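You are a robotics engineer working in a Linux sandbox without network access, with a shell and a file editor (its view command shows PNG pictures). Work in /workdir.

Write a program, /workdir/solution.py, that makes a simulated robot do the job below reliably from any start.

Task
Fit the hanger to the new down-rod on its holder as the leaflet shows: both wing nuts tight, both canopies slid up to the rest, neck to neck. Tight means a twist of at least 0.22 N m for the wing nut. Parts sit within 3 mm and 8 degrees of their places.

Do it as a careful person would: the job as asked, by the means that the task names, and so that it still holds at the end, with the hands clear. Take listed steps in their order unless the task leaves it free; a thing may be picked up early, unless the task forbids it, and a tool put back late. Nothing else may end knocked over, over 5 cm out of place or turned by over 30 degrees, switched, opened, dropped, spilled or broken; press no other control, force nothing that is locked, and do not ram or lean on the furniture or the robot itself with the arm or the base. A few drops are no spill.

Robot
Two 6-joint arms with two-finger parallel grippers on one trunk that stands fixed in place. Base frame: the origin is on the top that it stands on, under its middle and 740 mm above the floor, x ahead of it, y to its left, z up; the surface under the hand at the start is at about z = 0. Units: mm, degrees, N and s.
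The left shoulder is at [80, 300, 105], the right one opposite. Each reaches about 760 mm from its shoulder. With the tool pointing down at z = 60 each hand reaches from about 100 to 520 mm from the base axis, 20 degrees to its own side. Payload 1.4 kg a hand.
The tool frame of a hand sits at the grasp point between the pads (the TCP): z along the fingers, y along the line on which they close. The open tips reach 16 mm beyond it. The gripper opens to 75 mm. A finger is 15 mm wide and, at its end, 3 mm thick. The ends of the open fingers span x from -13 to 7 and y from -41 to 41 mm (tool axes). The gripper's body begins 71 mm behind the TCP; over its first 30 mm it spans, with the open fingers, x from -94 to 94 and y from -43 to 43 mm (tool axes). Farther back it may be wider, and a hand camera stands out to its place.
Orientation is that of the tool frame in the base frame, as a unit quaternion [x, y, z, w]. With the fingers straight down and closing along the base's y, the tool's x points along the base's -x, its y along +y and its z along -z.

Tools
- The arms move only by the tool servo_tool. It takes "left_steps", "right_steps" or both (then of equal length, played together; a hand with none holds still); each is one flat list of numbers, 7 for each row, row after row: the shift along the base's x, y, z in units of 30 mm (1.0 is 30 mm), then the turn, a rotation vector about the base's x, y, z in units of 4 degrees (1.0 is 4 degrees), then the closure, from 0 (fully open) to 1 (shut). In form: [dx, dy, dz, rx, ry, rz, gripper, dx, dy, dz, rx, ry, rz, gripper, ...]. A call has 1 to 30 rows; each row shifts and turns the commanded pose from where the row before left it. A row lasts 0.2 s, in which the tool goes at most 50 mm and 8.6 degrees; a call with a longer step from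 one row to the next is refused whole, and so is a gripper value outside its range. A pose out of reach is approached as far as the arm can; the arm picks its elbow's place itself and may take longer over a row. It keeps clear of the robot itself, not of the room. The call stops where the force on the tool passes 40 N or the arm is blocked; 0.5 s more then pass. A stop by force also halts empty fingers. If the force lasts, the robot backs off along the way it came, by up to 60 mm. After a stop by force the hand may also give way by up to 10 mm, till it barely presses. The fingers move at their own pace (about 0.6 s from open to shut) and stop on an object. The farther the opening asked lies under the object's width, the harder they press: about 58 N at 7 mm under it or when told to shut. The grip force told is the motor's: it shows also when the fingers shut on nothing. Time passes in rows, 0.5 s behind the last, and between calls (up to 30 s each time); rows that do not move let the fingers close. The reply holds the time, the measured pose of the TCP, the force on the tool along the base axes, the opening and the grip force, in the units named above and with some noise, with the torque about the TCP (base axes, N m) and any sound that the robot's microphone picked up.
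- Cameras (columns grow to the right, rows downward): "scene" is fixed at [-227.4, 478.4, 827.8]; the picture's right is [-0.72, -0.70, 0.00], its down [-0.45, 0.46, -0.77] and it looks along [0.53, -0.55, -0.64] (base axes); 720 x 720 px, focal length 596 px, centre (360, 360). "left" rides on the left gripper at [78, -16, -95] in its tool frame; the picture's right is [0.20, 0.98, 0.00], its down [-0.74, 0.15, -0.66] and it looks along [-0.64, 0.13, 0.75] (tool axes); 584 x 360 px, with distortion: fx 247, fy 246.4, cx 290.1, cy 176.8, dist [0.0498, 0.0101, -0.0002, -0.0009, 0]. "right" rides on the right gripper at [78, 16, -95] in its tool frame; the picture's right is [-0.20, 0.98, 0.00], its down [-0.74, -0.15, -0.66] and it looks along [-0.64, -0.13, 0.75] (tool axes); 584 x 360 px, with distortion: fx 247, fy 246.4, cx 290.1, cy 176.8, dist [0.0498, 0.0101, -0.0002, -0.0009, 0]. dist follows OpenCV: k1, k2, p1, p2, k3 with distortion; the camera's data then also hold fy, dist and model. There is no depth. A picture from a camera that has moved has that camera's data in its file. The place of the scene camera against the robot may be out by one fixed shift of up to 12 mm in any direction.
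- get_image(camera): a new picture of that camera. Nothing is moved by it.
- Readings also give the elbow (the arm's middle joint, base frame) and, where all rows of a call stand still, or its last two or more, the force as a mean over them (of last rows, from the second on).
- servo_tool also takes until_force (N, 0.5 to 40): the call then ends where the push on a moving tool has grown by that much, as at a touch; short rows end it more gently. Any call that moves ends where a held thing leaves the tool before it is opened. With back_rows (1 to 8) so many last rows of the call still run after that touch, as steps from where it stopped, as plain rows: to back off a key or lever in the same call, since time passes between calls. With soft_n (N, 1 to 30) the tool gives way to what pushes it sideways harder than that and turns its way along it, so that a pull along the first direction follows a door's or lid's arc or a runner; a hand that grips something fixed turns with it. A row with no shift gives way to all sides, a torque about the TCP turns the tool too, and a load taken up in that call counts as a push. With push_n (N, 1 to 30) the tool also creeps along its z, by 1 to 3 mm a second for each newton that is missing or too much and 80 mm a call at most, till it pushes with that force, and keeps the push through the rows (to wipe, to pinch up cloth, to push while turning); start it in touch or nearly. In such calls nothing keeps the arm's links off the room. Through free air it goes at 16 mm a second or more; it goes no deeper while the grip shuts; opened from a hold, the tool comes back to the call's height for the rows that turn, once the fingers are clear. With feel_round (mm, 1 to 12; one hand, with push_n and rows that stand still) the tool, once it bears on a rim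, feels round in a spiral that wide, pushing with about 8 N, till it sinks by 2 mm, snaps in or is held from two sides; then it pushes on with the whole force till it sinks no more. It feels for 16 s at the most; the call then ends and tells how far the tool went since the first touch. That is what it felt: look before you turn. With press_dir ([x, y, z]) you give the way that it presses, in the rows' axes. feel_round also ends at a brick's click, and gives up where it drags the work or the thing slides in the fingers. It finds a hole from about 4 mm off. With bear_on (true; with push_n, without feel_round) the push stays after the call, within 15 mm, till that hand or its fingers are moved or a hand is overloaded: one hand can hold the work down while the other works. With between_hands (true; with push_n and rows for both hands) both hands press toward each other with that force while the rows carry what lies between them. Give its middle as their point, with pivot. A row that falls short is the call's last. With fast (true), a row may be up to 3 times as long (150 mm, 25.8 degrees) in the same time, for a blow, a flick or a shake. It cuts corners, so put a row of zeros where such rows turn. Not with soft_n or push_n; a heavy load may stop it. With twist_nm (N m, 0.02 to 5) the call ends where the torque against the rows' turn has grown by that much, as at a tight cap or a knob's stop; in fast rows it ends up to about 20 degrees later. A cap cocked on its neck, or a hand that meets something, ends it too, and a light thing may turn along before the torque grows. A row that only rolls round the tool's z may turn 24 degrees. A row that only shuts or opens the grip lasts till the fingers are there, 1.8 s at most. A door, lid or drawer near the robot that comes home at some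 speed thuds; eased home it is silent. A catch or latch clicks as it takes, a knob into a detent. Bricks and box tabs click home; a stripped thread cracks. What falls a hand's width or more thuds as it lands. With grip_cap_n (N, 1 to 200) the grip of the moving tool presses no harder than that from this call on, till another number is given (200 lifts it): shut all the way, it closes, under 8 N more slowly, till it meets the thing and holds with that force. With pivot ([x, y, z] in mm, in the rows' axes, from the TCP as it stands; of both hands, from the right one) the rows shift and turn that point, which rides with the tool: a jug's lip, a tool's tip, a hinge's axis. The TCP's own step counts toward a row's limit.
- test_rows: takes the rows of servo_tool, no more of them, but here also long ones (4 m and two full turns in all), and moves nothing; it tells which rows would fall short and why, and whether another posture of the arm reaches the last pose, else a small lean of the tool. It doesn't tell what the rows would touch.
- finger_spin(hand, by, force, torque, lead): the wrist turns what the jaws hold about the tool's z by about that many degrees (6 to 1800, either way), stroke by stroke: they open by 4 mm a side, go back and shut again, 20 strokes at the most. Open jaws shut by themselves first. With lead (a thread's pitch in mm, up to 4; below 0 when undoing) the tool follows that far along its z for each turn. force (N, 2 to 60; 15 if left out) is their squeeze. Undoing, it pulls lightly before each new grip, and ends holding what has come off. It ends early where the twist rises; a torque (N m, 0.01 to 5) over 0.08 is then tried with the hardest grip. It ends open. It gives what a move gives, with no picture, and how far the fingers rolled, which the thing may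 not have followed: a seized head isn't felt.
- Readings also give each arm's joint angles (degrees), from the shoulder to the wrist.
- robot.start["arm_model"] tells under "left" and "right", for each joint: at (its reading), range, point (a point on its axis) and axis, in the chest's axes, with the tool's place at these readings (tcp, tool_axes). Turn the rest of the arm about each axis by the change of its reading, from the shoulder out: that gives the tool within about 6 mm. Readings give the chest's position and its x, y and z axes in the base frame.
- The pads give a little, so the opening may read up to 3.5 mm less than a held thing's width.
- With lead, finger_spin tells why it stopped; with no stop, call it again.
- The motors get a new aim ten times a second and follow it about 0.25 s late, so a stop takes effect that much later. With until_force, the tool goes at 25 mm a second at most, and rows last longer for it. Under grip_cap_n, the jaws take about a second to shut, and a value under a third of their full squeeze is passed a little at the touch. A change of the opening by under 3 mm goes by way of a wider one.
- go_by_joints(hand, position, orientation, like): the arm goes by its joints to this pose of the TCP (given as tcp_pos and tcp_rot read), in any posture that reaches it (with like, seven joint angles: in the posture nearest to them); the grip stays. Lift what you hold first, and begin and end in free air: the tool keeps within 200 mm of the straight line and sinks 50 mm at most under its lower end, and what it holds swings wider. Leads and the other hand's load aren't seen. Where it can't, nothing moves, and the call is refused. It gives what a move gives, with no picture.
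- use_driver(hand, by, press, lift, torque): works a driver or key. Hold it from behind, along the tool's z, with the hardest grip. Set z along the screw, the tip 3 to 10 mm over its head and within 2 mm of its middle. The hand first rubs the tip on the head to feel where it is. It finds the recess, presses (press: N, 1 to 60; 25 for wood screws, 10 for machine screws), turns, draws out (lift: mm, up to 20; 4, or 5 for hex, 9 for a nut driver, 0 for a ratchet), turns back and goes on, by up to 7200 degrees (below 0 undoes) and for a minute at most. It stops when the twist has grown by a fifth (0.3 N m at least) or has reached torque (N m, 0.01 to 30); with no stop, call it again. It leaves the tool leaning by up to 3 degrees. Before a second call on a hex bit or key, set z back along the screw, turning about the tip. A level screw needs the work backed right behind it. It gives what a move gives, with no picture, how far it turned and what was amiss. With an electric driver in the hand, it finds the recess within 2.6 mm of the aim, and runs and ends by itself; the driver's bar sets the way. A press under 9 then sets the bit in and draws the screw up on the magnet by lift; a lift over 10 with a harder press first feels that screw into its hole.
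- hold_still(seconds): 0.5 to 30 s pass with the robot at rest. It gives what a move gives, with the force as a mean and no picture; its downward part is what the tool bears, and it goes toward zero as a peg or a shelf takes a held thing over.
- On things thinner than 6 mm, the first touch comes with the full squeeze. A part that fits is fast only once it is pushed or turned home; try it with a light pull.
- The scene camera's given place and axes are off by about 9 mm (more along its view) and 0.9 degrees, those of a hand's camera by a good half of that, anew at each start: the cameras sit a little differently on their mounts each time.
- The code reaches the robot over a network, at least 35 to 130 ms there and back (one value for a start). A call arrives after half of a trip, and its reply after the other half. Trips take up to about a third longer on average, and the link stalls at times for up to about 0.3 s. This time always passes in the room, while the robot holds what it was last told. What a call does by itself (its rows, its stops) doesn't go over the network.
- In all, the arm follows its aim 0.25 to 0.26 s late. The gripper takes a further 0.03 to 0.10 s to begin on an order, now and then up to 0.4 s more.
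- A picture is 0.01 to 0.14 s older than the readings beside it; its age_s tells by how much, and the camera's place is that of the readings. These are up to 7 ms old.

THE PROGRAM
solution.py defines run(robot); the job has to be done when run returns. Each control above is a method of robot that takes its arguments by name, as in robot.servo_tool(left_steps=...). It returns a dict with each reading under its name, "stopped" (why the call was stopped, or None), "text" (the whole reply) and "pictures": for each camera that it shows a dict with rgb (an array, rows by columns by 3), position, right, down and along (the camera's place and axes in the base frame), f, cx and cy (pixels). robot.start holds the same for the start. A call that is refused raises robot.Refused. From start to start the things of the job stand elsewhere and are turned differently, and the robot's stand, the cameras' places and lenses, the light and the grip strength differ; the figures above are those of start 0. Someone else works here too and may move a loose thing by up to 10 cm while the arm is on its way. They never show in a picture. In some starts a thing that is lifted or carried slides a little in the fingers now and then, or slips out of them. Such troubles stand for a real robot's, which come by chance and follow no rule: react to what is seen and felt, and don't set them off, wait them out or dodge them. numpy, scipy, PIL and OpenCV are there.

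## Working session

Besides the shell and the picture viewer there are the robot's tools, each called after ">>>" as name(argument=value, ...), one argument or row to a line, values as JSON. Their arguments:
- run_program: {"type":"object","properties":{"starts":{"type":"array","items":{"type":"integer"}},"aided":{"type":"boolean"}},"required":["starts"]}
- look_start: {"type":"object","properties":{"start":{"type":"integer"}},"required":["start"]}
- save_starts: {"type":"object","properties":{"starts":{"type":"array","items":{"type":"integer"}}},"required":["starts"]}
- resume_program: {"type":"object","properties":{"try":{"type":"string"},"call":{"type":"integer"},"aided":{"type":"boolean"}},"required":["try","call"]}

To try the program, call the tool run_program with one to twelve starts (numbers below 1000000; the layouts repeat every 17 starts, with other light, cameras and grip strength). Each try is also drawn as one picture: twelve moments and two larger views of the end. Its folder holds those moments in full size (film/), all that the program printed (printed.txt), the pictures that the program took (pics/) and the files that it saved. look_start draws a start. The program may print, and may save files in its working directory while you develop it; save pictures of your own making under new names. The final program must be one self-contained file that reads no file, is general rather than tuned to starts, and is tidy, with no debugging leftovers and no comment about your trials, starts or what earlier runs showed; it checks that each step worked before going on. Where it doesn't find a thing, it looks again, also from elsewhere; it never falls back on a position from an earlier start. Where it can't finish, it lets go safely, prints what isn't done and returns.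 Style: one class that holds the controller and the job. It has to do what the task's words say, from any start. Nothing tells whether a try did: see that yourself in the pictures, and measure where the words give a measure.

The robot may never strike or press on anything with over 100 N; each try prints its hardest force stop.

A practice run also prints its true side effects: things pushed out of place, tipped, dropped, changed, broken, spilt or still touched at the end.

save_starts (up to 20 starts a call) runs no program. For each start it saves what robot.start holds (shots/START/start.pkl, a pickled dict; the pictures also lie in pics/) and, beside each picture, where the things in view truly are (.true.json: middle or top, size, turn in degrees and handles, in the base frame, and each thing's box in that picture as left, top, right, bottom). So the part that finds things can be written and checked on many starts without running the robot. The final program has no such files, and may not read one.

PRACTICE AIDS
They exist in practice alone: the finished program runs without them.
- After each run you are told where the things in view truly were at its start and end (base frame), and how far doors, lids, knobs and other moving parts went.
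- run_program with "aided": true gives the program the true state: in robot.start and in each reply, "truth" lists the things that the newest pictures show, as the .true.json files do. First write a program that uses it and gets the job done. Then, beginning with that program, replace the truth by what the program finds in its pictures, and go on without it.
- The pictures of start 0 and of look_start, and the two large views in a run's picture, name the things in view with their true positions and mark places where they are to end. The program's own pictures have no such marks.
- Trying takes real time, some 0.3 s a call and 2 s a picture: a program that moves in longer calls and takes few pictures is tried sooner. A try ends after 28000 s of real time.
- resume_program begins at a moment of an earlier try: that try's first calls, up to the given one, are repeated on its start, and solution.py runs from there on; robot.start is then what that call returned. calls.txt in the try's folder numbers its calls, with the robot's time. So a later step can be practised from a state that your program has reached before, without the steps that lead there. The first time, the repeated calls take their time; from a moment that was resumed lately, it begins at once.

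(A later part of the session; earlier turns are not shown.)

```bash
cd /workdir; ls; wc -l src/*.py; grep -E 'PLAN|TROUBLE|found|grip|refine' runs/029_start1277/log.txt | tr -s ' ' | cut -c1-190 | head -70
```

```text
__pycache__
an
build.py
chk.py
dev.py
drive.py
ed.py
fake.py
final.py
final_028.py
final_solution.py
kin.py
lg.py
lib.py
nutx.py
pics
probe.py
reorder.py
resume.txt
runs
setm.py
shots
sol_stack.py
solution.py
src
src_021
src_022
src_023
src_024
src_024pre
src_025
src_028
start0
test_awk.py
test_canopy.py
tm.py
tmp
vis.py
   242 src/a_geometry.py
   396 src/b_models.py
   354 src/c_vision.py
   273 src/c_w_finding.py
   256 src/d_planning.py
  1602 src/e_job.py
  3123 total
#87 t165 c25 found canopy [ 142.47 -536.05 25.98] 0.59 False
#87 t165 c26 found canopy [ -51.18 -286.16 26.73] 0.76 False
#95 t186 c27 found rod [-105.72 -464.75 8.42] 0.94 True
#99 t195 c29 found strap [-150.45 -11.28 13.74] 1.0 True
#103 t202 c30 found strap [-156.35 -153.53 8.98] 0.88 True
#103 t202 c30 found reel [-55.08 -47.86 8.68] 0.81 False
#103 t202 c30 found washer [-57.06 204.26 8.84] 0.98 False
#107 t211 c32 found washer [-155.89 -43.06 14.62] 0.94 True
#107 t211 c32 found bolt [ -2.75 269.16 21.01] 0.8 False
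#107 t211 c32 found bolt [ -73.22 -203.05 20.96] 0.67 False
#107 t211 c33 found wing nut [-36.54 66.45 6.33] 0.8 False
#107 t211 c33 found wing nut [-250.52 -8.84 8.78] 0.91 False
#107 t211 c33 found bush [19.42 41.24 9.17] 0.88 False
#107 t211 c51 PLAN wing nut right 22.77 0.0 True 38.6 [-0.15 0. 0.99] [-300. 180. 10.34] 0
#109 t236 c52 refine wing nut True 0.92 95 [-0.3 0.05 0.35 -0.02 -0.02 -0.79] [-36.83 66.49 6.61] T(-37 66 6) E(0.2 0.5 0.6)
#111 t238 c52 refine wing nut True 0.92 87 [-0.08 0. 0.3 0.06 0.01 0.2 ] [-36.78 66.42 6.82] T(-37 66 6) E(0.2 0.4 0.8)
#116 t246 c52 grip True [((0.89), 66)] [-0.09 -0.17 0.61 -0.38 1.49 1.09] sd [1.26 0.46 1.53 3.04 2.75 2.29] T(-31 59 44) E(-0.7 0.5 0.5)
#119 t254 c52 grip True [((0.83), 70)] [ 0.48 0.09 0.25 0.43 0.11 -1.76] sd [0.36 0.19 0.44 0.73 1.31 0.85] T(-302 178 25) E(-0.3 0.1 0.1)
#123 t259 c53 refine wing nut True 0.58 83 [-3.31 3.43 -0.07 -0.24 0.34 -2.48] [-303.88 183.7 7.44] T(-304 184 6) E(0.1 -0.3 1.4)
#138 t290 c55 found wing nut [-304.65 184.57 6.4 ] 0.89 False
#138 t290 c73 PLAN wing nut right 22.04 0.0 True 38.6 [0.07 0. 1. ] [-280. 120. 10.34] 0
#141 t318 c74 refine wing nut True 0.88 126 [-0.97 -0.97 0.1 -0.12 -0.22 -0.21] [-305.49 183.68 6.48] T(-304 184 6) E(-1.5 -0.3 0.5)
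#143 t320 c74 refine wing nut True 0.79 148 [ 0.48 -0.08 -0.11 0.05 -0.06 -0.06] [-305.27 183.66 6.45] T(-304 184 6) E(-1.3 -0.3 0.4)
#148 t328 c74 grip True [((0.89), 146)] [-1.08 -0.32 0.02 0.9 -0.39 0.09] sd [0.61 0.28 0.93 1.25 0.8 0.74] T(-304 183 45) E(-1.9 0.6 1.2)
#150 t333 c74 grip True [((0.76), 145)] [ 0.06 -0.08 -0.12 -0.01 -0.23 0.11] sd [0.29 0.15 0.44 0.67 0.73 0.58] T(-280 120 27) E(0.1 0.5 -0.2)
#154 t339 c74 refine wing nut False 0.33 93 [ 4.38 4.93 1.55 -2.48 2.47 -0.55] [-278.39 121.21 7.44] T(-276 125 6) E(-2.4 -3.8 1.4)
#154 t339 c74 TROUBLE the wing nut is not where it should be
#174 t376 c76 found wing nut [-277.08 124.09 6.32] 0.92 False
#174 t376 c94 PLAN wing nut left 20.16 0.0 True 38.6 [-0.12 0. 0.99] [-280. 120. 11.47] 0
#177 t403 c94 refine wing nut True 0.89 119 [ 0.22 1. 0.26 -0.16 0.24 0.53] [-276.84 125.07 6.5 ] T(-276 125 6) E(-0.8 0.1 0.5)
#179 t406 c95 refine wing nut True 0.89 141 [ 0.21 0.14 0.37 -0.03 0.19 -0.06] [-276.81 124.94 6.72] T(-276 125 6) E(-0.8 -0.1 0.7)
#184 t413 c95 grip True [((0.92), 146)] [ 2.14 0.17 -0.59 -0.38 0.05 0.75] sd [0.59 0.26 0.91 1.22 0.78 0.67] T(-277 121 46) E(-0.8 0.5 1.6)
#187 t421 c95 grip True [((0.87), 143)] [-0. 0.03 0.13 0.18 -0.66 0.08] sd [0.28 0.13 0.43 0.67 0.76 0.52] T(-278 121 26) E(-0.6 -0.4 1.0)
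#191 t427 c95 refine wing nut False 0.3 96 [-4.85 -2.47 1.22 1.83 -1.76 1.66] [-280.06 119.65 7.44] T(-285 115 6) E(4.9 4.7 1.4)
#191 t427 c95 TROUBLE the wing nut is not where it should be
#209 t457 c98 found wing nut [-285.58 114.89 6.34] 0.9 False
#209 t457 c115 PLAN wing nut left 21.86 0.0 True 38.6 [-0.06 0. 1. ] [-280. 120. 10.34] 0
#213 t487 c115 refine wing nut True 0.82 125 [ 0.01 -0.12 0.12 -0.01 -0.06 -0.08] [-285.56 114.77 6.42] T(-285 115 6) E(-0.6 -0.2 0.4)
#215 t490 c115 refine wing nut True 0.86 147 [-0.01 0.19 0.23 0.08 -0.06 -0.12] [-285.63 114.85 6.6 ] T(-285 115 6) E(-0.6 -0.1 0.6)
#220 t497 c116 grip True [((0.83), 144)] [ 1.27 -0.06 -0.75 0.4 0.32 0.19] sd [0.64 0.27 0.94 1.15 0.8 0.75] T(-284 118 46) E(-0.0 0.4 1.8)
#222 t500 c116 grip True [((0.91), 144)] [-0.04 -0.01 0.03 -0.07 -0.52 -0.14] sd [0.29 0.13 0.42 0.62 0.68 0.53] T(-279 122 25) E(-0.3 1.1 1.5)
#226 t506 c116 refine wing nut True 0.37 107 [-5.65 -6.77 1.55 3.45 -1.92 1.29] [-285.24 113.8 8.76] T(-283 116 6) E(-2.2 -2.2 2.8)
#242 t534 c118 found wing nut [-283.25 116.13 6.36] 0.86 False
```

```bash
cd /workdir; cp final_028.py solution.py; cat test_awk.py; grep -n "    def " src/e_job.py | awk '{print $1,$3}' | sed 's/(.*//' | tr '\n' ' '
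```

```text
import sys; sys.path.insert(0,'/workdir')
from probe import *
import traceback
def run(robot):
    s=Dev(robot); k=start_no(); s.troubles=0; s.patience=10; s.test_push=0; out=[]
    def do(p):
        tag=p.thing.kind.name+(' shove' if p.target is None else ' w%d'%p.width)
        try: s.checkpoint(tag); s.move(p); out.append(tag+' ok')
        except Trouble as t:
            s.say('TROUBLE',t); out.append(tag+' '+str(t))
            if isinstance(t,Missing): s.lose(t.thing)
            for a in s.workers: s.free_hand(a)
        s.find_parts()
    try:
        s.get_ready()
        kinds={0:[BOLT],1:[NUT],2:[NUT],3:[NUT,CANOPY],6:[NUT],9:[CANOPY,NUT],10:[NUT],12:[REEL],15:[REEL],8:[]}[k%17]
        for kind in kinds:
            T=next(st.targets for st in STEPS if st.kind is kind)
            for _ in range(4):
                P=[s.choose([t],T) for t in s.things if t.kind is kind]
                if None in P: out.append('NONE')
                P=[p for p in P if p and (p.target is None or p.awkward)]
                if not P: break
                do(P[0])
        if k%17 in (6,8,10,12):
            c=[t for t in s.things if t.kind is CANOPY and t.frame[2,2]<0.8][0]
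            if k%17 in (8,12):
                import lib; old=lib.shoving_poses; lib.shoving_poses=lambda kind,f,w,h,o,ch: old(kind,f,w,h,o,ch)[:0] if o>4 else (lambda T:T[T[:,2,2]>-0.8])(old(kind,f,w,h,o,ch))
            do(s.shove_plan(c,next(s.options([c]))[2],4))
            out.append(str([round(float(t.frame[2,2]),2) for t in s.things if t.kind is CANOPY]))
    except Exception: s.say(traceback.format_exc()); print(traceback.format_exc()[-300:])
    print(' | '.join(out))
74: __init__ 86: __init__ 107: bolts 111: rod 114: is_fitted 120: reading_in 123: note 130: note_pose 140: root 146: joint_errors 151: posture 154: tool 157: picture 164: find_mount 166: rim 169: tips 189: camera_slopes 199: unsureness 204: absorb 214: place_camera 240: scenery 245: look 253: carry_along 257: calibrate 272: send 294: follow 313: trim 319: other 322: stand 325: obstacles 335: balls 342: travel 370: park 374: glide 383: hover 388: back_off 396: set_jaws 400: shut 409: reach_costs 415: pose_costs 428: can_reach 435: lookouts 467: effort 470: holds_for 484: rated 501: way_free 513: awkward_holds_for 529: sight_costs 539: plan 565: best_plan 576: free_spots 590: staging_plan 611: righting_plan 625: rescue_plan 638: shove_plan 658: options 664: choose 680: last_resorts 688: is_in_the_way 702: find_stand 719: sights 731: best_lookout 743: look_from 754: try_look 765: anchor 783: survey 805: views_of 818: close_views 821: views_of_holes 824: lacking 827: add_part 844: take_stock 878: find_parts 893: lose 902: watch 909: refine 932: look_at 942: refine_grip 980: may_hold 984: check_load 991: measure_carriers 999: check_bolts 1010: washer_is_on 1021: grasp 1051: lift_clear 1057: pick_up 1073: let_go 1084: put_down 1105: measure_roll 1115: lay_aside 1123: resting 1128: plans 1139: shove 1156: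 move 1167: free_hand 1185: lined_up 1198: tool_for 1204: shortfalls 1209: progress 1214: is_seated 1220: can_seat 1227: peck 1240: engage 1276: slide_home 1304: hang_canopy 1310: push_canopy 1335: stroke 1341: start_nut 1362: nut_grip 1366: stroke_left 1370: bear_down 1382: regrip 1386: room 1408: tighten 1431: retighten 1442: fit_part 1464: advance 1487: look_over_holder 1516: inspect 1525: work 1561: get_ready 1574: finish 1590: do_job 
```

```bash
cd /workdir; sed -n 1,118p src/e_job.py
```

```text
# --------------------------------------------------------------------------
# The controller and the job
# --------------------------------------------------------------------------

DEAD_BAND = np.array([0.07, 0.23, 0.16, 0.42, 0.38, 0.45])
LEAST_STEP = np.array([0.02, 0.02, 0.025, 0.04, 0.05, 0.12])
STIFFNESS = np.radians([80, 80, 80, 10, 10, 10])
BASE_PLAY = 0.12
WRIST_PLAY = np.array([0, 0, 0, 0.2, 0.2, 0])
# An arm's errors: joint offsets, give under gravity, passing slack, and its foot's shift and tilt.
OFFSETS, GIVE, SLACK, FOOT = slice(0, 6), slice(6, 12), slice(12, 18), slice(18, 23)
USUAL_ERRORS = np.r_[np.zeros(6), 0, 0.035, 0.07, 0.15, 0.2, 0, np.zeros(8), -1, 0, -0.6]
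ERROR_SIZES = np.r_[1.6, 1.6, 1.8, 2.8, 2.6, 2.8, 0.001, 0.015, 0.05, 0.12, 0.15, 0.1,
                    0.11, 0.07, 0.08, 0.09, 0.09, 0.12, 9, 3, 2, 0.3, 0.4]
STAND_SIZES = np.array([18.0, 18.0, 1.0])
WATCHED = slice(-6, None)
VIEW_NOISE = spread_of(0.2, 0.2, 0.2, 0.07, 0.07, 0.07)
GRIP_DOUBT = spread_of(0.6, 0.3, 0.6, 0.8, 1.5, 1.5)
WOBBLE = spread_of(1.5, 2, 1.5, 5, 4, 5)
SLIDE = spread_of(2.5, 0.3, 2.5, 1.5, 7, 1.5)
BOLT_PLAY = np.c_[spread_of(0.25, 0.25, 0.1, 0, 0, 1), [0.3, 0, 0, 0, 0.8, 0], [0, -0.3, 0, 0.8, 0, 0]]
ROD_PLAY = np.c_[spread_of(0.3, 0.4, 0.3, 0.05, 1, 0.01), [0.8, 0, 0, 0, 0, 0.34]]
PARKED = np.array([70.0, -25, 105, 70, 0, 0])
ELBOW_RESERVE = np.array([0, 0, 8, 0, 0, 0])
DAZZLED = 0.3
TIGHT = 0.4
MOST_STROKES = 55
SHOVE = 32.0
UNSEEN = block(-380, 200, -740, 360, 0, 48)
UNDER_SHELF = block(88, 275, -349, 35, 0, 60)
WORKROOM = block(-45, 45, -420, 30, 0, 130)
OVER_WORK = block(-55, 55, -430, 40, 35, 140)
HOLDER_ROOM = block(-30, 30, -230, 30, 38, 130)
ROD_ROOM = block(-42, 42, -425, REST_END, 0, 100)
SPOTS = lattice(np.arange(-370, 211, 20), np.arange(-710, 331, 20), [14])
# Offsets for one try after another: along and across the line of sight, and for a bolt's head about its shank.
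PECKS = np.array([[0, 0, 0], [0, 0, 0], [1, 0, 0], [-1, 0, 0], [0, 0.9, 10], [0, -0.9, -10], [0, 0, 20], [2, 0, 0],
                  [-2, 0, 0], [1, 1, -20], [-1, -1, 10], [1, -1, -10], [-1, 1, 30], [0, 0, 0]])


def is_on_holder(thing):
    return not (thing.hanging or thing.plan) and distances(HOLDER_ROOM, thing.frame[None, :3, 3])[0, 0] < 0


def roll_of(rod_frame):
    return np.degrees(np.arctan2(rod_frame[2, 1], rod_frame[2, 2]))


def has_rolled(thing):
    return thing.kind is ROD and abs(wrap(roll_of(thing.frame), 180)) > 10


def is_pierced(rod_frame):
    """Whether the inner bolt sticks out of the rod's hole, so that the hole cannot be seen."""
    return distances(moved(ROD.solids, rod_frame), np.array([[0, -PITCH, BOLT_TOP - 19]])).min() < 1


def way_left(canopy, target):
    return (target.frames[0] - canopy.frame)[1, 3]


def is_home(canopy, target, tolerance=2.2):
    """Whether a canopy is at its stop. Each push aims past it, so the look of a gap then counts for less."""
    return way_left(canopy, target) < min(tolerance + 0.35 * canopy.pushes, 5)


class Trouble(Exception):
    """A step did not work as meant."""


class Missing(Trouble):
    """A part is not where it was last seen."""

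    def __init__(self, thing):
        super().__init__(f"the {thing.kind.name} is not where it should be")
        self.thing = thing


# A fit or a plan that finds no answer is tried anew like any other step.
SETBACKS = (Trouble, ValueError, LookupError, ArithmeticError)


class HangerFitter:
    """All poses are kept in the bench's frame; only readings and aims are in the robot's base frame."""

    def __init__(self, robot):
        self.robot = robot
        self.errors = np.r_[np.zeros(3), USUAL_ERRORS, USUAL_ERRORS, np.zeros(6)]
        self.sizes = np.r_[STAND_SIZES, ERROR_SIZES, ERROR_SIZES, np.zeros(6)]
        self.watched = None
        self.doubt = np.diag(self.sizes ** 2)
        self.arms = {}
        for k, hand in enumerate(HANDS):
            reading = self.reading_in(robot.start, hand)
            self.arms[hand] = Record(
                name=hand, index=3 + len(ERROR_SIZES) * k + np.arange(len(ERROR_SIZES)), aim=reading, closure=0.0,
                joints=joints_for(ROOTS[hand], reading), play=0.0, expected=reading, trimming=0.3, stops=0,
                load=None, parked=PARKED * [1 - 2 * k, 1, 1, 1, 1, 1],
                mount=inverse(reading) @ camera_of(robot.start["pictures"][hand]), blur=0.0,
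                lens=lens_of(robot.start["pictures"][hand]))
        self.note(robot.start)
        self.workers = list(self.arms.values())
        self.things, self.fitted, self.chance = [], [None] * len(STEPS), np.random.default_rng(0)
        self.searching, self.last_seen, self.misses, self.upset, self.setbacks = True, None, [], False, 0

    @property
    def bolts(self):
        return self.fitted[:2]

    @property
    def rod(self):
        return self.fitted[4]

    def is_fitted(self, thing):
        return any(thing is other for other in self.fitted)

    # ---- where the arms truly are ----
```

```bash
cd /workdir; sed -n 405,701p src/e_job.py
```

```text
                break

    # ---- choosing poses and plans ----

    def reach_costs(self, arm, tools):
        """The postures for tool poses, and a cost that grows as they near the joints' limits."""
        joints = joints_for(self.root(arm), tools)
        margin = joint_margin(joints - self.joint_errors(arm, arm.joints))
        return joints, np.where(margin > 3, np.maximum(14 - margin, 0) ** 2 / 40, np.inf)

    def pose_costs(self, arm, stages, opening, solids, spare=4.0):
        """Costs for hands that pass through stages: pairs of tool poses and the gap wanted there."""
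        balls = gripper_balls(arm.name, opening)
        stages = [(*self.reach_costs(arm, tools), gap) for tools, gap in stages]
        costs = np.max([cost for _, cost, _ in stages], 0)
        for joints, _, wanted in stages:
            left = np.flatnonzero(np.isfinite(costs))
            if len(left):
                unique, back = np.unique(joints[left].round(2), axis=0, return_inverse=True)
                gaps = clearance(self.root(arm), unique, balls, solids, spare)[back.ravel()]
                costs[left] += np.where(gaps > 1.2, 3 * np.maximum(1 - gaps / wanted, 0) ** 2, np.inf)
        return costs

    def can_reach(self, arm, tool, opening, thing, give):
        """Whether the hand could still stand at this pose around the thing, if need be higher or nearer by give."""
        nearer = unit((self.root(arm) - tool)[:3, 3] * [1, 1, 0])
        joints = joints_for(self.root(arm), all_shifted([tool] * 3, give * np.array([Z, 0 * Z, 0.7 * nearer])))
        gaps = clearance(self.root(arm), joints, gripper_balls(arm.name, opening), self.obstacles(arm, [thing]))
        return ((gaps > 0.5) & (joint_margin(joints - self.joint_errors(arm, arm.joints)) > 1)).any()

    def lookouts(self, arm, points, near, far, unlike=(), steep=50, slant=0):
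        """Batches of tool poses from which the camera sees one of the points, the handiest first.

        Those that look down at about the slant are preferred; those that look along a direction in unlike come last.
        """
        chance, count = self.chance, 4000
        points = np.atleast_2d(points)[chance.integers(len(np.atleast_2d(points)), size=count)]
        towards = unit(np.c_[chance.uniform(-1, 1, (count, 2)) * np.tan(np.radians(steep)), -np.ones(count)])
        rays = unit(np.c_[chance.uniform(-0.35, 0.35, count), chance.uniform(-0.45, -0.12, count), np.ones(count)])
        frames = []
        for ahead, other in ((towards, chance.normal(size=(count, 3))), (rays, X)):
            aside = unit(np.cross(ahead, other))
            frames.append(np.stack([aside, np.cross(ahead, aside), ahead], -1))
        cameras, ranges = np.tile(np.eye(4), (count, 1, 1)), chance.uniform(near, far, count)
        cameras[:, :3, :3] = frames[0] @ frames[1].transpose(0, 2, 1)
        cameras[:, :3, 3] = points - towards * ranges[:, None]
        tools = cameras @ inverse(arm.mount)
        joints, costs = self.reach_costs(arm, tools)
        costs += self.effort(arm, joints) + (ranges - near) / 40
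        costs += (6 + slant / 3) * np.abs(np.cos(np.radians(slant)) + towards[:, 2])
        for direction in unlike:
            costs += 8 * np.maximum(1 - np.degrees(np.arccos(np.clip(towards @ direction, -1, 1))) / 35, 0)
        order = np.argsort(costs)[:min(np.isfinite(costs).sum(), 600)]
        balls, solids, gap = self.balls(arm), self.obstacles(arm), 18 + self.unsureness(arm)
        for first in range(0, len(order), 50):
            batch = order[first:first + 50]
            sight = points[batch, None] - towards[batch, None] * np.linspace(12, near, 25)[:, None]
            free = gaps_to(BENCH_SOLIDS, sight, np.linspace(1, 10, 25)) > 0
            free &= clearance(self.root(arm), joints[batch], balls, solids) > gap
            if free.any():
                yield tools[batch[free]]

    def effort(self, arm, joints):
        return np.abs((joints - self.posture(arm)) * [1, 1, 1, 0.6, 0.6, 0.4]).max(-1) / 40

    def holds_for(self, arm, thing, frame, solids):
        """The grasps of the thing lying at this frame that the arm can make: holds in its frame, widths and costs."""
        kind = thing.kind
        tools, widths = grasps_of(kind, frame)
        costs, openings = (np.degrees(np.arccos(-tools[:, 2, 2].clip(-1, 1))) / kind.tilt) ** 2, widths + kind.slack
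        for opening in set(openings):
            own = openings == opening
            costs[own] += self.pose_costs(arm, visits(tools[own], 25 * Z), opening, solids)
        grasps = Record(holds=inverse(frame) @ tools, widths=widths, openings=openings,
                        leads=np.tile(Z, (len(tools), 1)), costs=costs)
        grasps = subset(grasps, np.isfinite(costs))
        grasps.costs += blind_costs(kind, frame, backed(frame @ grasps.holds, 25) @ arm.mount, solids)
        return grasps

    def rated(self, arm, thing, grasps, solids, spare, count):
        """So many of the awkward grasps that are within reach, with costs that allow for reach and room."""
        grasps = subset(grasps, np.isfinite(grasps.costs + self.reach_costs(arm, grasps.tools)[1]))
        over_table = carried(grasps.tools, gripper_balls(arm.name, 30)[::7])[..., 2].min(1) > -2
        grasps = subset(grasps, np.flatnonzero(over_table)[:count])
        root, offsets = self.root(arm), self.joint_errors(arm, arm.joints)
        for opening in set(grasps.openings):
            own, balls = grasps.openings == opening, gripper_balls(arm.name, opening)
            tools, leads, margins = grasps.tools[own], grasps.leads[own], []
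            for stage, wanted in visits(tools, leads=leads):
                joints = joints_for(root, stage)
                margins.append(joint_margin(joints - offsets))
                grasps.costs[own] += shortage_costs(clearance(root, joints, balls, solids, spare), 1.2, wanted)
            gaps = passing_gaps(apply(thing.frame, thing.kind.surface), tools, leads, opening)
            grasps.costs[own] += shortage_costs(np.min(margins, 0), 3, 14) + shortage_costs(gaps, 2, 5)
        return grasps

    def way_free(self, arm, thing, tool, lead, solids):
        """A shift that draws the grasped thing clear, back along the lead if it can; None where it is wedged."""
        ways = unit(lattice((-1, 0, 1), (-1, 0, 1), (0.15, 0.6, 2)))
        back, balls = -tool[:3, :3] @ lead, gripper_balls(arm.name, min(2 * thing.kind.radius, 27))
        for way in (back, *ways[np.argsort(-ways @ back)]):
            shifts = np.array([[6], [14], [25], [40]]) * way
            joints, costs = self.reach_costs(arm, all_shifted([tool] * 4, shifts))
            if (np.isfinite(costs).all() and slides_freely(apply(thing.frame, thing.kind.surface), shifts, solids)
                    and (way is back or clearance(self.root(arm), joints, balls, solids).min() > 0.5)):
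                return shifts[-1]
        return None

    def awkward_holds_for(self, arm, thing, solids, spare):
        """The best few grasps in any attitude with so much room to spare, got by varying good ones ever less."""
        kind, frame, chance, pairs = thing.kind, thing.frame, self.chance, len(thing.kind.all_pinches)
        picks, traits = chance.integers(pairs, size=60000), chance.normal(size=(60000, len(VARIETY)))
        grasps = self.rated(arm, thing, awkward_grasps(kind, frame, picks, traits), solids, spare, 1500)
        for step in 0.6 * 0.75 ** np.arange(7) if len(grasps.costs) else ():
            parents = subset(grasps, chance.choice(np.argsort(grasps.costs)[:int(150 * step)], 3000))
            picks = (parents.picks + chance.choice([0, 0, 0, 0, 0, 0, -1, 1, -2, 2], 3000)) % pairs
            young = awkward_grasps(kind, frame, picks, chance.normal(parents.traits, step))
            grasps = merged(grasps, self.rated(arm, thing, young, solids, spare, 400))
        self.last = grasps  #dev
        best = (k for k in np.argsort(grasps.costs)[:min((grasps.costs < BARRED).sum(), 300):3]
                if self.way_free(arm, thing, grasps.tools[k], grasps.leads[k], solids) is not None)
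        grasps.holds = inverse(frame) @ grasps.tools
        return subset(grasps, np.fromiter(islice(best, 24), int))

    def sight_costs(self, arm, marks, tools):
        """How badly marks (poses, marks, 3) are steered from these tool poses: aslant, unseen or on a long lever."""
        cameras = tools @ arm.mount
        sights = marks - cameras[:, None, :3, 3]
        local = (marks - tools[:, None, :3, 3]) @ tools[:, :3, :3]
        seen = in_frame(arm.lens, to_pixels(arm.lens, sights @ cameras[:, :3, :3]), 30)
        seen &= (local[..., 0] > -50) | (np.abs(local[..., 1]) > 40)
        lever = np.maximum(np.linalg.norm(local - 12 * Z, axis=2) - 70, 0)
        return (6 * (1 + unit(sights)[..., 2]) + 3 * ~seen + lever / 15).mean(1)

    def plan(self, arm, thing, grasps, target, solids):
        """The best of these grasps with which the arm takes the thing to the target, or None."""
        if not target.frames:
            return None
        kind, best = thing.kind, None
        symmetries = kind.symmetries if target.any_way_round else kind.symmetries[:1]
        goals = np.concatenate([frame @ symmetries for frame in target.frames])
        for width in set(grasps.widths):
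            own = subset(grasps, grasps.widths == width)
            ends = (goals[:, None] @ own.holds).reshape(-1, 4, 4)
            stages = visits(ends, -target.way * (target.entry + target.approach))
            stages += [(turned(np.eye(4), turn(Z, -angle), target.marks[0]) @ stages[0][0], 6)
                       for angle in np.arange(target.sweep, 0, -30)]
            costs = self.pose_costs(arm, stages, width + kind.slack - 2, solids)
            if target.way is Y and width > 20:
                costs += np.where(np.isfinite(self.pose_costs(arm, [(ends, 2)], width, solids)), 0, 8)
            if target.care:
                costs += target.care * self.sight_costs(arm, target.marks[None], ends)
            costs = costs.reshape(len(goals), -1) + own.costs
            goal, hold = np.unravel_index(costs.argmin(), costs.shape)
            if costs.min() < (best.cost if best else np.inf):
                best = Record(arm=arm, thing=thing, target=target, cost=costs.min(), hold=own.holds[hold], width=width,
                              opening=own.openings[hold], lead=own.leads[hold], goal=goals[goal], aside=np.zeros(3),
                              drift=np.zeros(3), twist=0.0, strokes=0, awkward=False)
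        return best

    def best_plan(self, thing, grasps, targets, solids):
        """The best plan of the arms that have grasps; the later targets are second choices."""
        best = None
        for rank, target in enumerate(targets):
            for hand, own in grasps.items():
                if len(own.holds) and (best is None or best.cost > 1.5 * rank):
                    plan = self.plan(self.arms[hand], thing, own, target, solids[hand])
                    if plan and (best is None or plan.cost + 1.5 * rank < best.cost):
                        best, plan.cost = plan, plan.cost + 1.5 * rank
        return best

    def free_spots(self, thing):
        """Places on the mat with room around them, the roomiest and handiest first."""
        spots = lattice(np.arange(-300, -40, 20), np.arange(-620, 380, 20), [20])
        solids = np.r_[self.obstacles(self.arms["left"], [thing], planning=True), WORKROOM]
        room = distances(solids, spots * [1, 1, 0.2]).min(0) - min(thing.kind.radius, 60)
        reach = np.min([np.abs(np.linalg.norm(spots - self.root(arm)[:3, 3], axis=1) - 370)
                        for arm in self.workers], 0)
        merit = np.minimum(room, 60) - reach / 5 - np.linalg.norm(spots - thing.frame[:3, 3], axis=1) / 20
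        chosen = []
        for spot in spots[np.argsort(-merit)][:(room > 12).sum()]:
            if room[(spots == spot).all(1)][0] > 12 and all(np.linalg.norm(spot - other) > 70 for other in chosen):
                chosen.append(spot)
        return np.array(chosen) * [1, 1, 0]

    def staging_plan(self, thing, grasps, targets, solids, limit):
        """A plan to lay the thing down where it can be taken anew for the targets, at a cost under the limit."""
        kind, best = thing.kind, None
        rest = kind.rests[kind is CANOPY]
        for spot in self.free_spots(thing)[:8]:
            for yaw in range(0, 1 if kind.turns > 2 and kind is not CANOPY else 360, 30):
                frame = pose(spot, turn(Z, yaw)) @ rest
                place = on_mat(kind, [frame], solids["left"])
                if not place.frames:
                    continue
                anew = {arm.name: self.holds_for(arm, thing, frame, solids[arm.name]) for arm in self.workers}
                second = self.best_plan(thing, anew, targets, solids)
                if second and second.cost < min(limit, best.cost if best else np.inf):
                    first = self.best_plan(thing, grasps, [place], solids)
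                    if first and first.cost < max(limit, 9):
                        first.cost = 0.4 * first.cost + second.cost
                        best = cheapest([best, first])
            if best and best.cost < kind.fuss:
                break
        return best

    def righting_plan(self, rod, grasps, solids):
        """A plan to lift a rod that has rolled and to set it down with its holes as near upright as the hand can."""
        roll, yaw = roll_of(rod.frame), heading(rod.frame[:3, 0])
        here = [pose(rod.frame[:3, 3] * [1, 1, 0], turn(Z, yaw))]
        elsewhere = [pose(spot, turn(Z, yaw + more)) for spot in self.free_spots(rod)[:3] for more in range(0, 360, 30)]
        for part in np.sign(wrap(roll, 180)) * np.arange(min(abs(wrap(roll, 180)), 38), 7, -4):
            rest = ROD.rests[0] @ pose(rotation=turn(X, roll - part))
            targets = [on_mat(ROD, [place @ rest for place in places], solids["left"], False)
                       for places in (here, elsewhere)]
            plan = self.best_plan(rod, grasps, targets, solids)
            if plan and plan.cost < 5:
                return plan
        return None

    def rescue_plan(self, thing, grasps, solids):
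        """A plan to bring the thing to a roomy spot, turned towards lying flat as far as the hand can."""
        kind, axes, best = thing.kind, thing.frame[:3, :3], None
        righting, spots = righting_of(kind, thing.frame), self.free_spots(thing)[:3]
        for left in np.arange(0, np.linalg.norm(righting) + 5, 10) if len(spots) else ():
            leaning = turn(righting, 1 - left / max(np.linalg.norm(righting), 1)) @ axes
            rest = pose((0, 0, 1.5 - (kind.corners @ leaning[2]).min()), leaning)
            frames = [pose(spot, turn(Z, yaw)) @ rest for spot in spots for yaw in range(0, 360, 20)]
            plan = self.best_plan(thing, grasps, [on_mat(kind, frames, solids["left"], False)], solids)
            if plan and (best is None or plan.cost + left / 5 < best.cost):
                best, plan.cost, plan.awkward = plan, plan.cost + left / 5, True
        return best

    def shove_plan(self, thing, solids, spare):
        """A plan to push the thing a short way over the mat, to where it lies flat and can be grasped."""
        kind, plans, downhill = thing.kind, [], thing.frame[:3, 2] * thing.frame[2, 2]
        for shift, heights, goal in shoves_of(kind, thing.frame):
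            track = np.linspace(0, 1.15, 6)[:, None] * (goal - thing.frame)[:3, 3] * [1, 1, 0]
            if not slides_freely(apply(thing.frame, kind.surface), track, solids["left"]):
                continue
            cost = min(np.min(self.holds_for(arm, thing, goal, solids[arm.name]).costs, initial=np.inf)
                       for arm in self.workers) - 4 * unit(shift) @ downhill
            for opening in (*np.array([0.7, 0.4]) * min(kind.radius, 46), 4) if np.isfinite(cost) else ():
                tools = shoving_poses(kind, thing.frame, unit(shift), heights, opening, self.chance)
                stages = [(all_shifted(tools, share * shift), 4) for share in (0, 0.5, 1)]
                stages += [(all_shifted(tools, share * shift + 35 * Z), 15) for share in (0, 1)]
                for arm in self.workers if len(tools) else ():
                    costs = self.pose_costs(arm, stages, opening, solids[arm.name], spare)
                    costs += 6 * (1 + tools[:, 2, 2]) - opening / 30
                    plans.append(Record(arm=arm, thing=thing, target=None, cost=cost + costs.min(), opening=opening,
                                        shift=shift, goal=goal, hold=inverse(thing.frame) @ tools[costs.argmin()]))
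        return cheapest(plan for plan in plans if np.isfinite(plan.cost))

    def options(self, things):
        for thing in things:
            solids = {hand: self.obstacles(arm, [thing], planning=True) for hand, arm in self.arms.items()}
            grasps = {arm.name: self.holds_for(arm, thing, thing.frame, solids[arm.name]) for arm in self.workers}
            yield thing, grasps, solids

    def choose(self, things, targets, straight=True):
        """Which of the things to take and how: straight to a target if that is easy, else to a better place."""
        options = list(self.options(things))
        plans = [self.best_plan(thing, grasps, targets, solids) for thing, grasps, solids in options if straight]
        direct = cheapest(plans)
        if direct and (direct.cost < direct.thing.kind.fuss or direct.thing.staged and not has_rolled(direct.thing)):
            return direct
        options.sort(key=lambda option: min(np.min(own.costs, initial=99) for own in option[1].values()))
        for thing, grasps, solids in options:
            if any(len(own.holds) for own in grasps.values()):
                staging = self.staging_plan(thing, grasps, targets, solids, direct.cost - 1 if direct else np.inf)
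                staging = staging or has_rolled(thing) and self.righting_plan(thing, grasps, solids)
                if staging:
                    return staging
        return direct or next(filter(None, self.last_resorts(options)), None)

    def last_resorts(self, options):
        """Plans for things that no plain grasp reaches, from the surest on."""
        for spare in (4, -1):
            for thing, _, solids in options:
                grasps = {arm.name: self.awkward_holds_for(arm, thing, solids[arm.name], spare) for arm in self.workers}
                yield any(len(own.holds) for own in grasps.values()) and self.rescue_plan(thing, grasps, solids)
                yield self.shove_plan(thing, solids, spare)

    def is_in_the_way(self, thing, kind):
        """Whether a loose part must be moved before one of this kind is fitted: for room, or to stay within reach."""
        place = thing.frame[None, :3, 3]
        if is_on_holder(thing):
            return thing.kind is not kind
        if thing.kind is CANOPY and (kind is ROD or kind is CANOPY and not self.fitted[-2]):
            return distances(ROD_ROOM, place).min() < 42
        rod = moved(ROD.solids, STEPS[4].targets[0].frames[0])
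        return kind is ROD and thing.kind is not ROD and distances(rod, place).min() < 90 and not any(
            (self.holds_for(arm, thing, thing.frame, np.r_[self.obstacles(arm, [thing], True), rod]).costs < 6).any()
            for arm in self.workers)

    # ---- looking over the bench ----
```

```bash
cd /workdir; cat src/d_planning.py; grep -n PLAN probe.py src/e_job.py
```

```text
# --------------------------------------------------------------------------
# Clearance and paths
# --------------------------------------------------------------------------

UPPER_ARM = block(-40, 40, -50, 50, -40, 300)


def carried(frames, balls):
    """The middles of balls that ride with frames: (frames, balls, 3)."""
    return balls[:, :3] @ frames[:, :3, :3].transpose(0, 2, 1) + frames[:, None, :3, 3]


def gaps_to(solids, points, radii, beyond=60.0):
    """For each set of balls its least distance to the solids, up to beyond."""
    gaps = np.full(len(points), beyond)
    middles = points.mean(1)
    spans = (np.linalg.norm(points - middles[:, None], axis=2) + radii).max(1)
    near = distances(solids, middles) < spans + beyond
    for solid, sets in zip(solids[:, None], near):
        if sets.any():
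            found = distances(solid, points[sets].reshape(-1, 3)).reshape(-1, len(radii))
            gaps[sets] = np.minimum(gaps[sets], (found - radii).min(1))
    return gaps


def clearance(root, joints, balls, solids, spare=0.0):
    """The least gap of the arm and the tool's balls to the solids and the table; all but the fingertips keep spare."""
    frames = link_frames(root, np.atleast_2d(joints))
    low = balls[:, 2] > -30
    arm = np.concatenate([carried(frames[:, link], link_balls) for link, link_balls in LINK_BALLS], 1)
    groups = [(carried(frames[:, 6], balls[part]), balls[part, 3]) for part in (low, ~low)]
    groups.append((arm, np.concatenate([link_balls[:, 3] for _, link_balls in LINK_BALLS])))
    gaps = [np.minimum(gaps_to(solids, points, radii), (points[..., 2] - radii).min(1))
            for points, radii in groups]
    upper_arm = np.linalg.inv(frames[:, 1]) @ frames[:, 6]
    own = gaps_to(UPPER_ARM, carried(upper_arm, balls[~low]), balls[~low, 3])
    return np.minimum(gaps[0], np.min([*gaps[1:], own], 0) - spare)


def arm_solids(frames):
    return np.concatenate([moved(UPPER_ARM, frames[1]), block(-100, 35, -50, 50, -40, 285, frames[2]),
                           block(-105, 45, -60, 60, -40, 110, frames[3]),
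                           block(-100, 105, -65, 65, -200, TIP, frames[6])])


def through(postures, step=2.5):
    """Postures in small steps along straight lines in joint space."""
    path = [np.array(postures[:1])]
    for start, end in zip(postures, postures[1:]):
        count = int(np.abs((end - start) * [1, 1, 1, 0.6, 0.6, 0.35]).max() / step) + 1
        path.append(np.linspace(start, end, count + 1)[1:])
    return np.concatenate(path)


def way_out(root, joints, balls, solids):
    """The posture a short straight way off along which the gap to everything grows most."""
    shifts = unit(lattice((-1, 0, 1), (-1, 0, 1), (0.1, 0.5, 2)))[:, None] * np.array([[8], [20], [40], [60]])
    postures = joints_for(root, all_shifted(np.tile(tool_at(root, joints), (*shifts.shape[:2], 1, 1)), shifts))
    gaps = clearance(root, postures.reshape(-1, 6), balls, solids).reshape(shifts.shape[:2])
    return postures[(gaps @ [4, 3, 2, 1] + 20 * np.minimum(joint_margin(postures).min(1), 3)).argmax(), -1]


def free_paths(root, start, goal, balls, solids, wanted, offsets):
    """Paths in joint space that keep the wanted gap, or near their ends the gap that these have; the plainest first.

    The joints' limits lie off their nominal places by the offsets.
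    """
    ends = np.minimum(clearance(root, [start, goal], balls, solids) - 1, wanted)
    chance, exits = np.random.default_rng(0), []
    for attempt in range(200):
        if attempt == 7:
            exits = [way_out(root, joints, balls, solids) for joints in (start, goal)]
        first, last = exits or (start, goal)
        if attempt < 14:
            lift = np.array([0, -4.0 * (attempt % 7), 0, 0, 0, 0])
            vias = [first + lift, last + lift]
        else:
            spread = np.array([8, 14, 14, 16, 10, 15]) * (0.5 + attempt / 130)
            vias = [first + share * (last - first) + chance.normal([0, -20, 8, 0, 0, 0], spread)
                    for share in np.sort(chance.uniform(-0.2, 1.2, 2)).clip(0, 1)]
            if attempt % 2:
                first, last = [start, goal] + chance.normal([0, -4, 1, 0, 0, 0], [1.5, 2, 2, 2, 0, 0], (2, 6))
        vias = np.clip([first, *vias, last], JOINT_LOW + offsets + 2, JOINT_HIGH + offsets - 2)
        path = through([start, *vias, goal] if attempt else [start, goal])
        places = tool_at(root, path)[:, :3, 3]
        need = np.minimum(ends[:, None] + 0.2 * np.linalg.norm(places - places[[0, -1], None], axis=2), wanted).min(0)
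        need -= np.abs(need) * 0.6 * min(1, attempt // 20 / 5)
        if all((clearance(root, path[k::4], balls, solids) >= need[k::4]).all() for k in (2, 0, 1, 3) if k < len(path)):
            yield path


def between(start, end, count):
    """Poses along the straight line from start, which is left out, to end."""
    step = difference(end, start)
    return np.array([nudged(start, step * (k + 1) / count) for k in range(count)])


# --------------------------------------------------------------------------
# Grasps
# --------------------------------------------------------------------------

# How far awkward grasps vary: in closing direction, the fingers' direction, place on the pads, lead and opening.
VARIETY = np.array([0.18, 0.18, 0.18, 0.6, 0.6, 0.6, 4, 3, 25, 5])
BARRED = 50.0


def grasps_of(kind, frame):
    """Tool poses that pinch the part where it lies, and the width of each."""
    if kind.holds:
        tools, widths = frame @ np.array([hold for hold, _ in kind.holds]), np.array([width for _, width in kind.holds])
        return tools[tools[:, 2, 2] < -0.2], widths[tools[:, 2, 2] < -0.2]
    pinches = kind.pinches[np.abs(kind.pinches[:, 3:6] @ frame[2, :3]) < 0.72]
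    points, closing = apply(frame, pinches[:, :3]), pinches[:, 3:6] @ frame[:3, :3].T
    down = unit(closing * closing[:, 2:] - Z)
    tools = np.tile(np.eye(4), (len(TILTS), len(pinches), 1, 1))
    for tool, tilt in zip(tools, TILTS):
        tool[:, :3, :3] = np.stack([np.cross(closing, down), closing, down], -1) @ turn(Y, -tilt)
        pads = {depth: pad_point(tilt, depth) for depth in set(pinches[:, 7])}
        tool[:, :3, 3] = points - np.einsum("nij,nj->ni", tool[:, :3, :3], [pads[depth] for depth in pinches[:, 7]])
    return tools.reshape(-1, 4, 4), np.tile(pinches[:, 6], len(TILTS))


def righting_of(kind, frame):
    """The turn that would lay a part flat; none for those that can be used however they lie."""
    up = np.sign(frame[2, 2]) * Z if kind.flips else Z
    return turn_of(turn_onto(frame[:3, 2], up)) * all(kind is not other for other in (CANOPY, ROD, BOLT))


def leans_left(righting, tools):
    """About how much of the righting turn a hand that grasps at these poses cannot make over the table."""
    x, y, z = (turn(righting)[2] @ tools[:, :3, :3]).T
    tilts, leans = np.degrees(np.arctan2(-x, -z)), np.degrees(np.arcsin(y.clip(-1, 1)))
    return np.minimum(np.hypot(tilts - tilts.clip(-30, 50), leans - leans.clip(-12, 12)), np.linalg.norm(righting))


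def awkward_grasps(kind, frame, picks, traits):
    """Tool poses in any attitude at the picked pairs of opposite points, at the cost of being askew or shallow.

    Each comes with a lead: the direction in the tool's frame along which the hand moves in.
    """
    pinches, values, zeros = kind.all_pinches[picks], traits * VARIETY, np.zeros(len(picks))
    across = pinches[:, 3:6] @ frame[:3, :3].T
    closing = unit(across + values[:, :3])
    aside = unit(np.cross(closing, values[:, 3:6] - Z))
    tools = np.tile(np.eye(4), (len(picks), 1, 1))
    tools[:, :3, :3] = np.stack([aside, closing, np.cross(aside, closing)], -1)
    pads = np.c_[values[:, 6] - 3, zeros, values[:, 7] + 10]
    tools[:, :3, 3] = apply(frame, pinches[:, :3]) - np.einsum("nij,nj->ni", tools[:, :3, :3], pads)
    half = np.einsum("ni,nij->nj", across, tools[:, :3, :3]) * pinches[:, 6:7] / 2
    x, _, z = np.array([pads - half, pads + half]).transpose(2, 0, 1)
    cover = np.min([TIP - z, z + 8, PAD[-1, 1] - x, 0.7 * (x - np.interp(z, PAD[:, 0], PAD[:, 2]))], (0, 1))
    skew = np.degrees(np.arccos((across * closing).sum(1).clip(-1, 1)))
    swing, wider = np.radians(values[:, 8].clip(-60, 60)), 5 * np.round(1 + values[:, 9] / 5).clip(0, 2)
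    leads = np.c_[np.sin(swing), zeros, np.cos(swing)]
    costs = (skew / 14) ** 2 + np.maximum(6 - cover, 0) ** 2 / 8 + swing ** 2 + wider / 30
    costs += pinches[:, :3] ** 2 @ [1e-3, 1e-3, 0] + 3 * (1 + tools[:, 2, 2])
    costs += np.interp(leans_left(righting_of(kind, frame), tools), (10, 35, 50, 180), (0, 2, 5, 7))
    costs[(cover < 1.5) | (skew > 27) | ((tools[:, 2, :3] * leads).sum(1) > -0.3)] = np.inf
    return Record(picks=picks, traits=traits, tools=tools, widths=pinches[:, 6], leads=leads, costs=costs,
                  openings=pinches[:, 6] + kind.slack + wider)


def shortage_costs(values, least, wanted):
    """Costs of having less than is wanted; under the least they leap, and grow on to show the way back."""
    return 3 * np.clip(1 - values / wanted, 0, 1) ** 2 + np.where(values < least, BARRED + 5 * (least - values), 0)


def passing_gaps(surface, tools, leads, opening):
    """How near the open fingers come to the part on their way in; the more of them meets it, the further under zero."""
    steps = np.stack([backed(tools, distance, leads) for distance in (0, 6, 14, 25)], 1).reshape(-1, 4, 4)
    gaps = gaps_to_surface(surface, steps, gripper_balls("left", opening)).reshape(len(tools), -1)
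    return gaps.min(1) - 0.3 * np.maximum(2 - gaps, 0).sum(1)


def all_shifted(frames, shifts):
    frames = np.array(frames)
    frames[..., :3, 3] += shifts
    return frames


def backed(tools, distance, leads=Z):
    """Tool poses drawn back along the fingers, or along another direction of their own."""
    return all_shifted(tools, -distance * np.einsum("...ij,...j->...i", tools[..., :3, :3], leads))


def visits(tools, away=None, leads=Z):
    """The stages through which a hand comes to these poses and leaves them, each with the gap wanted there."""
    lifted = all_shifted(tools, 2.5 * Z)
    last = backed(tools, 25, leads) if away is None else all_shifted(tools, away)
    return [(lifted, 2.5), (backed(lifted, 10, leads), 8), (backed(tools, 40, leads), 15), (last, 10)]


def blind_costs(kind, frame, cameras, solids):
    """Costs for cameras from which more of the part is hidden behind the solids than from the best of them."""
    near = solids[distances(solids, frame[None, :3, 3])[:, 0] < 110]
    hidden = screened(near, cameras[:, :3, 3], apply(frame, kind.surface[::200])).mean(1)
    return 8 * (hidden - hidden.min(initial=1)) ** 2


def cheapest(plans):
    return min(filter(None, plans), key=lambda plan: plan.cost, default=None)


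def gaps_to_surface(surface, tools, balls):
    """The gaps of the tool's balls to the part's surface, as far as they are small: (tools, balls)."""
    tree, gaps = cKDTree(surface), np.zeros((len(tools), len(balls)))
    for own in (balls[:, 3] < 2, balls[:, 3] >= 2):
        bound = balls[own, 3].max() + 6
        gaps[:, own] = tree.query(carried(tools, balls[own]), distance_upper_bound=bound)[0] - balls[own, 3]
    return gaps


def slides_freely(surface, shifts, solids):
    """Whether a part, shifted so, comes no nearer to the solids than it is, or than a hair."""
    dragged = np.concatenate([surface[::8] + shift for shift in shifts])
    return distances(solids, dragged).min() > min(distances(solids, surface[::8]).min(), 2) - 1


def shoves_of(kind, frame):
    """The hand's shifts that move a part, each with the fingertips' heights and the frame at which the part ends.

    A canopy on its side would roll, so it is pulled upright by the top of its rim.
    """
    if kind is CANOPY and 0.3 < frame[2, 2] < 0.8:
        way = -unit(frame[:3, 2] * [1, 1, 0])
        return [(60 * way, (57,), pose(frame[:3, 3] * [1, 1, 0] + 28 * way) @ kind.rests[0])]
    shifts = ring(circle(SHOVE, 12), 0) @ turn(Z, heading(frame[:3, 0])).T
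    return [(shift, (3, 6), nearest_rest(kind, shifted(frame, shift))) for shift in shifts]


def shoving_poses(kind, frame, way, heights, opening, chance):
    """Tool poses just behind the part from which the fingertips push it along the level way.

    Tips that are far apart stand square to the way; nearly shut ones may come from any side.
    """
    surface, balls, tools = apply(frame, kind.surface), gripper_balls("left", opening)[:2 * len(FINGER_BALLS)], []
    attitudes = lattice([0], np.arange(-45, 61, 15), (0, 180))
    if opening <= 4:
        attitudes = np.c_[chance.normal(0, 60, 600), chance.uniform((15, 0), (65, 360), (600, 2))]
    for yaw, tilt, roll in attitudes:
        axes = turn(Z, heading(way) + yaw) @ turn(Y, 180 + tilt) @ turn(Z, roll)
        tips = balls[balls[:, 2] == TIP, :3] @ axes.T
        for height in filter(lambda height: height < surface[:, 2].max() - 4, heights):
            tool = pose((*(frame[:3, 3] - tips.mean(0))[:2], height - tips[:, 2].min()), axes)
            line = all_shifted([tool] * 32, -2.5 * np.arange(32)[:, None] * way)
            near = np.flatnonzero(gaps_to_surface(surface, line, balls).min(1) < 4)
            if 0 < len(near) and near[-1] < 31:
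                tools.append(line[near[-1] + 1])
    return np.reshape(tools, (-1, 4, 4))


def is_pinched(kind, grip, width):
    """Whether both pads still cover a part at this pose in the tool's frame."""
    x, y, z = apply(grip, kind.surface).T
    covered = (z < TIP + 3) & (z > -15) & (x < PAD[-1, 1] + 2) & (x > np.interp(z, PAD[:, 0], PAD[:, 2]) - 2)
    return all((covered & (np.abs(y - side * width / 2) < 3)).any() for side in (-1, 1))
src/e_job.py:1060:        self.say("PLAN", plan.thing.kind.name, arm.name, plan.cost, plan.target.entry, plan.awkward, plan.width, plan.lead, plan.goal[:3, 3], plan.target.sweep)  #dev
src/e_job.py:1136:        self.say("PLAN aside", thing.kind.name, plan.cost, plan.awkward, plan.goal[:3, 3], plan.goal[:3, 2])  #dev
src/e_job.py:1141:        self.say("PLAN shove", thing.kind.name, arm.name, plan.cost, plan.shift, plan.opening)  #dev
src/e_job.py:1322:        self.say("PLAN push", plan.arm.name, plan.cost, plan.width, left)  #dev
```

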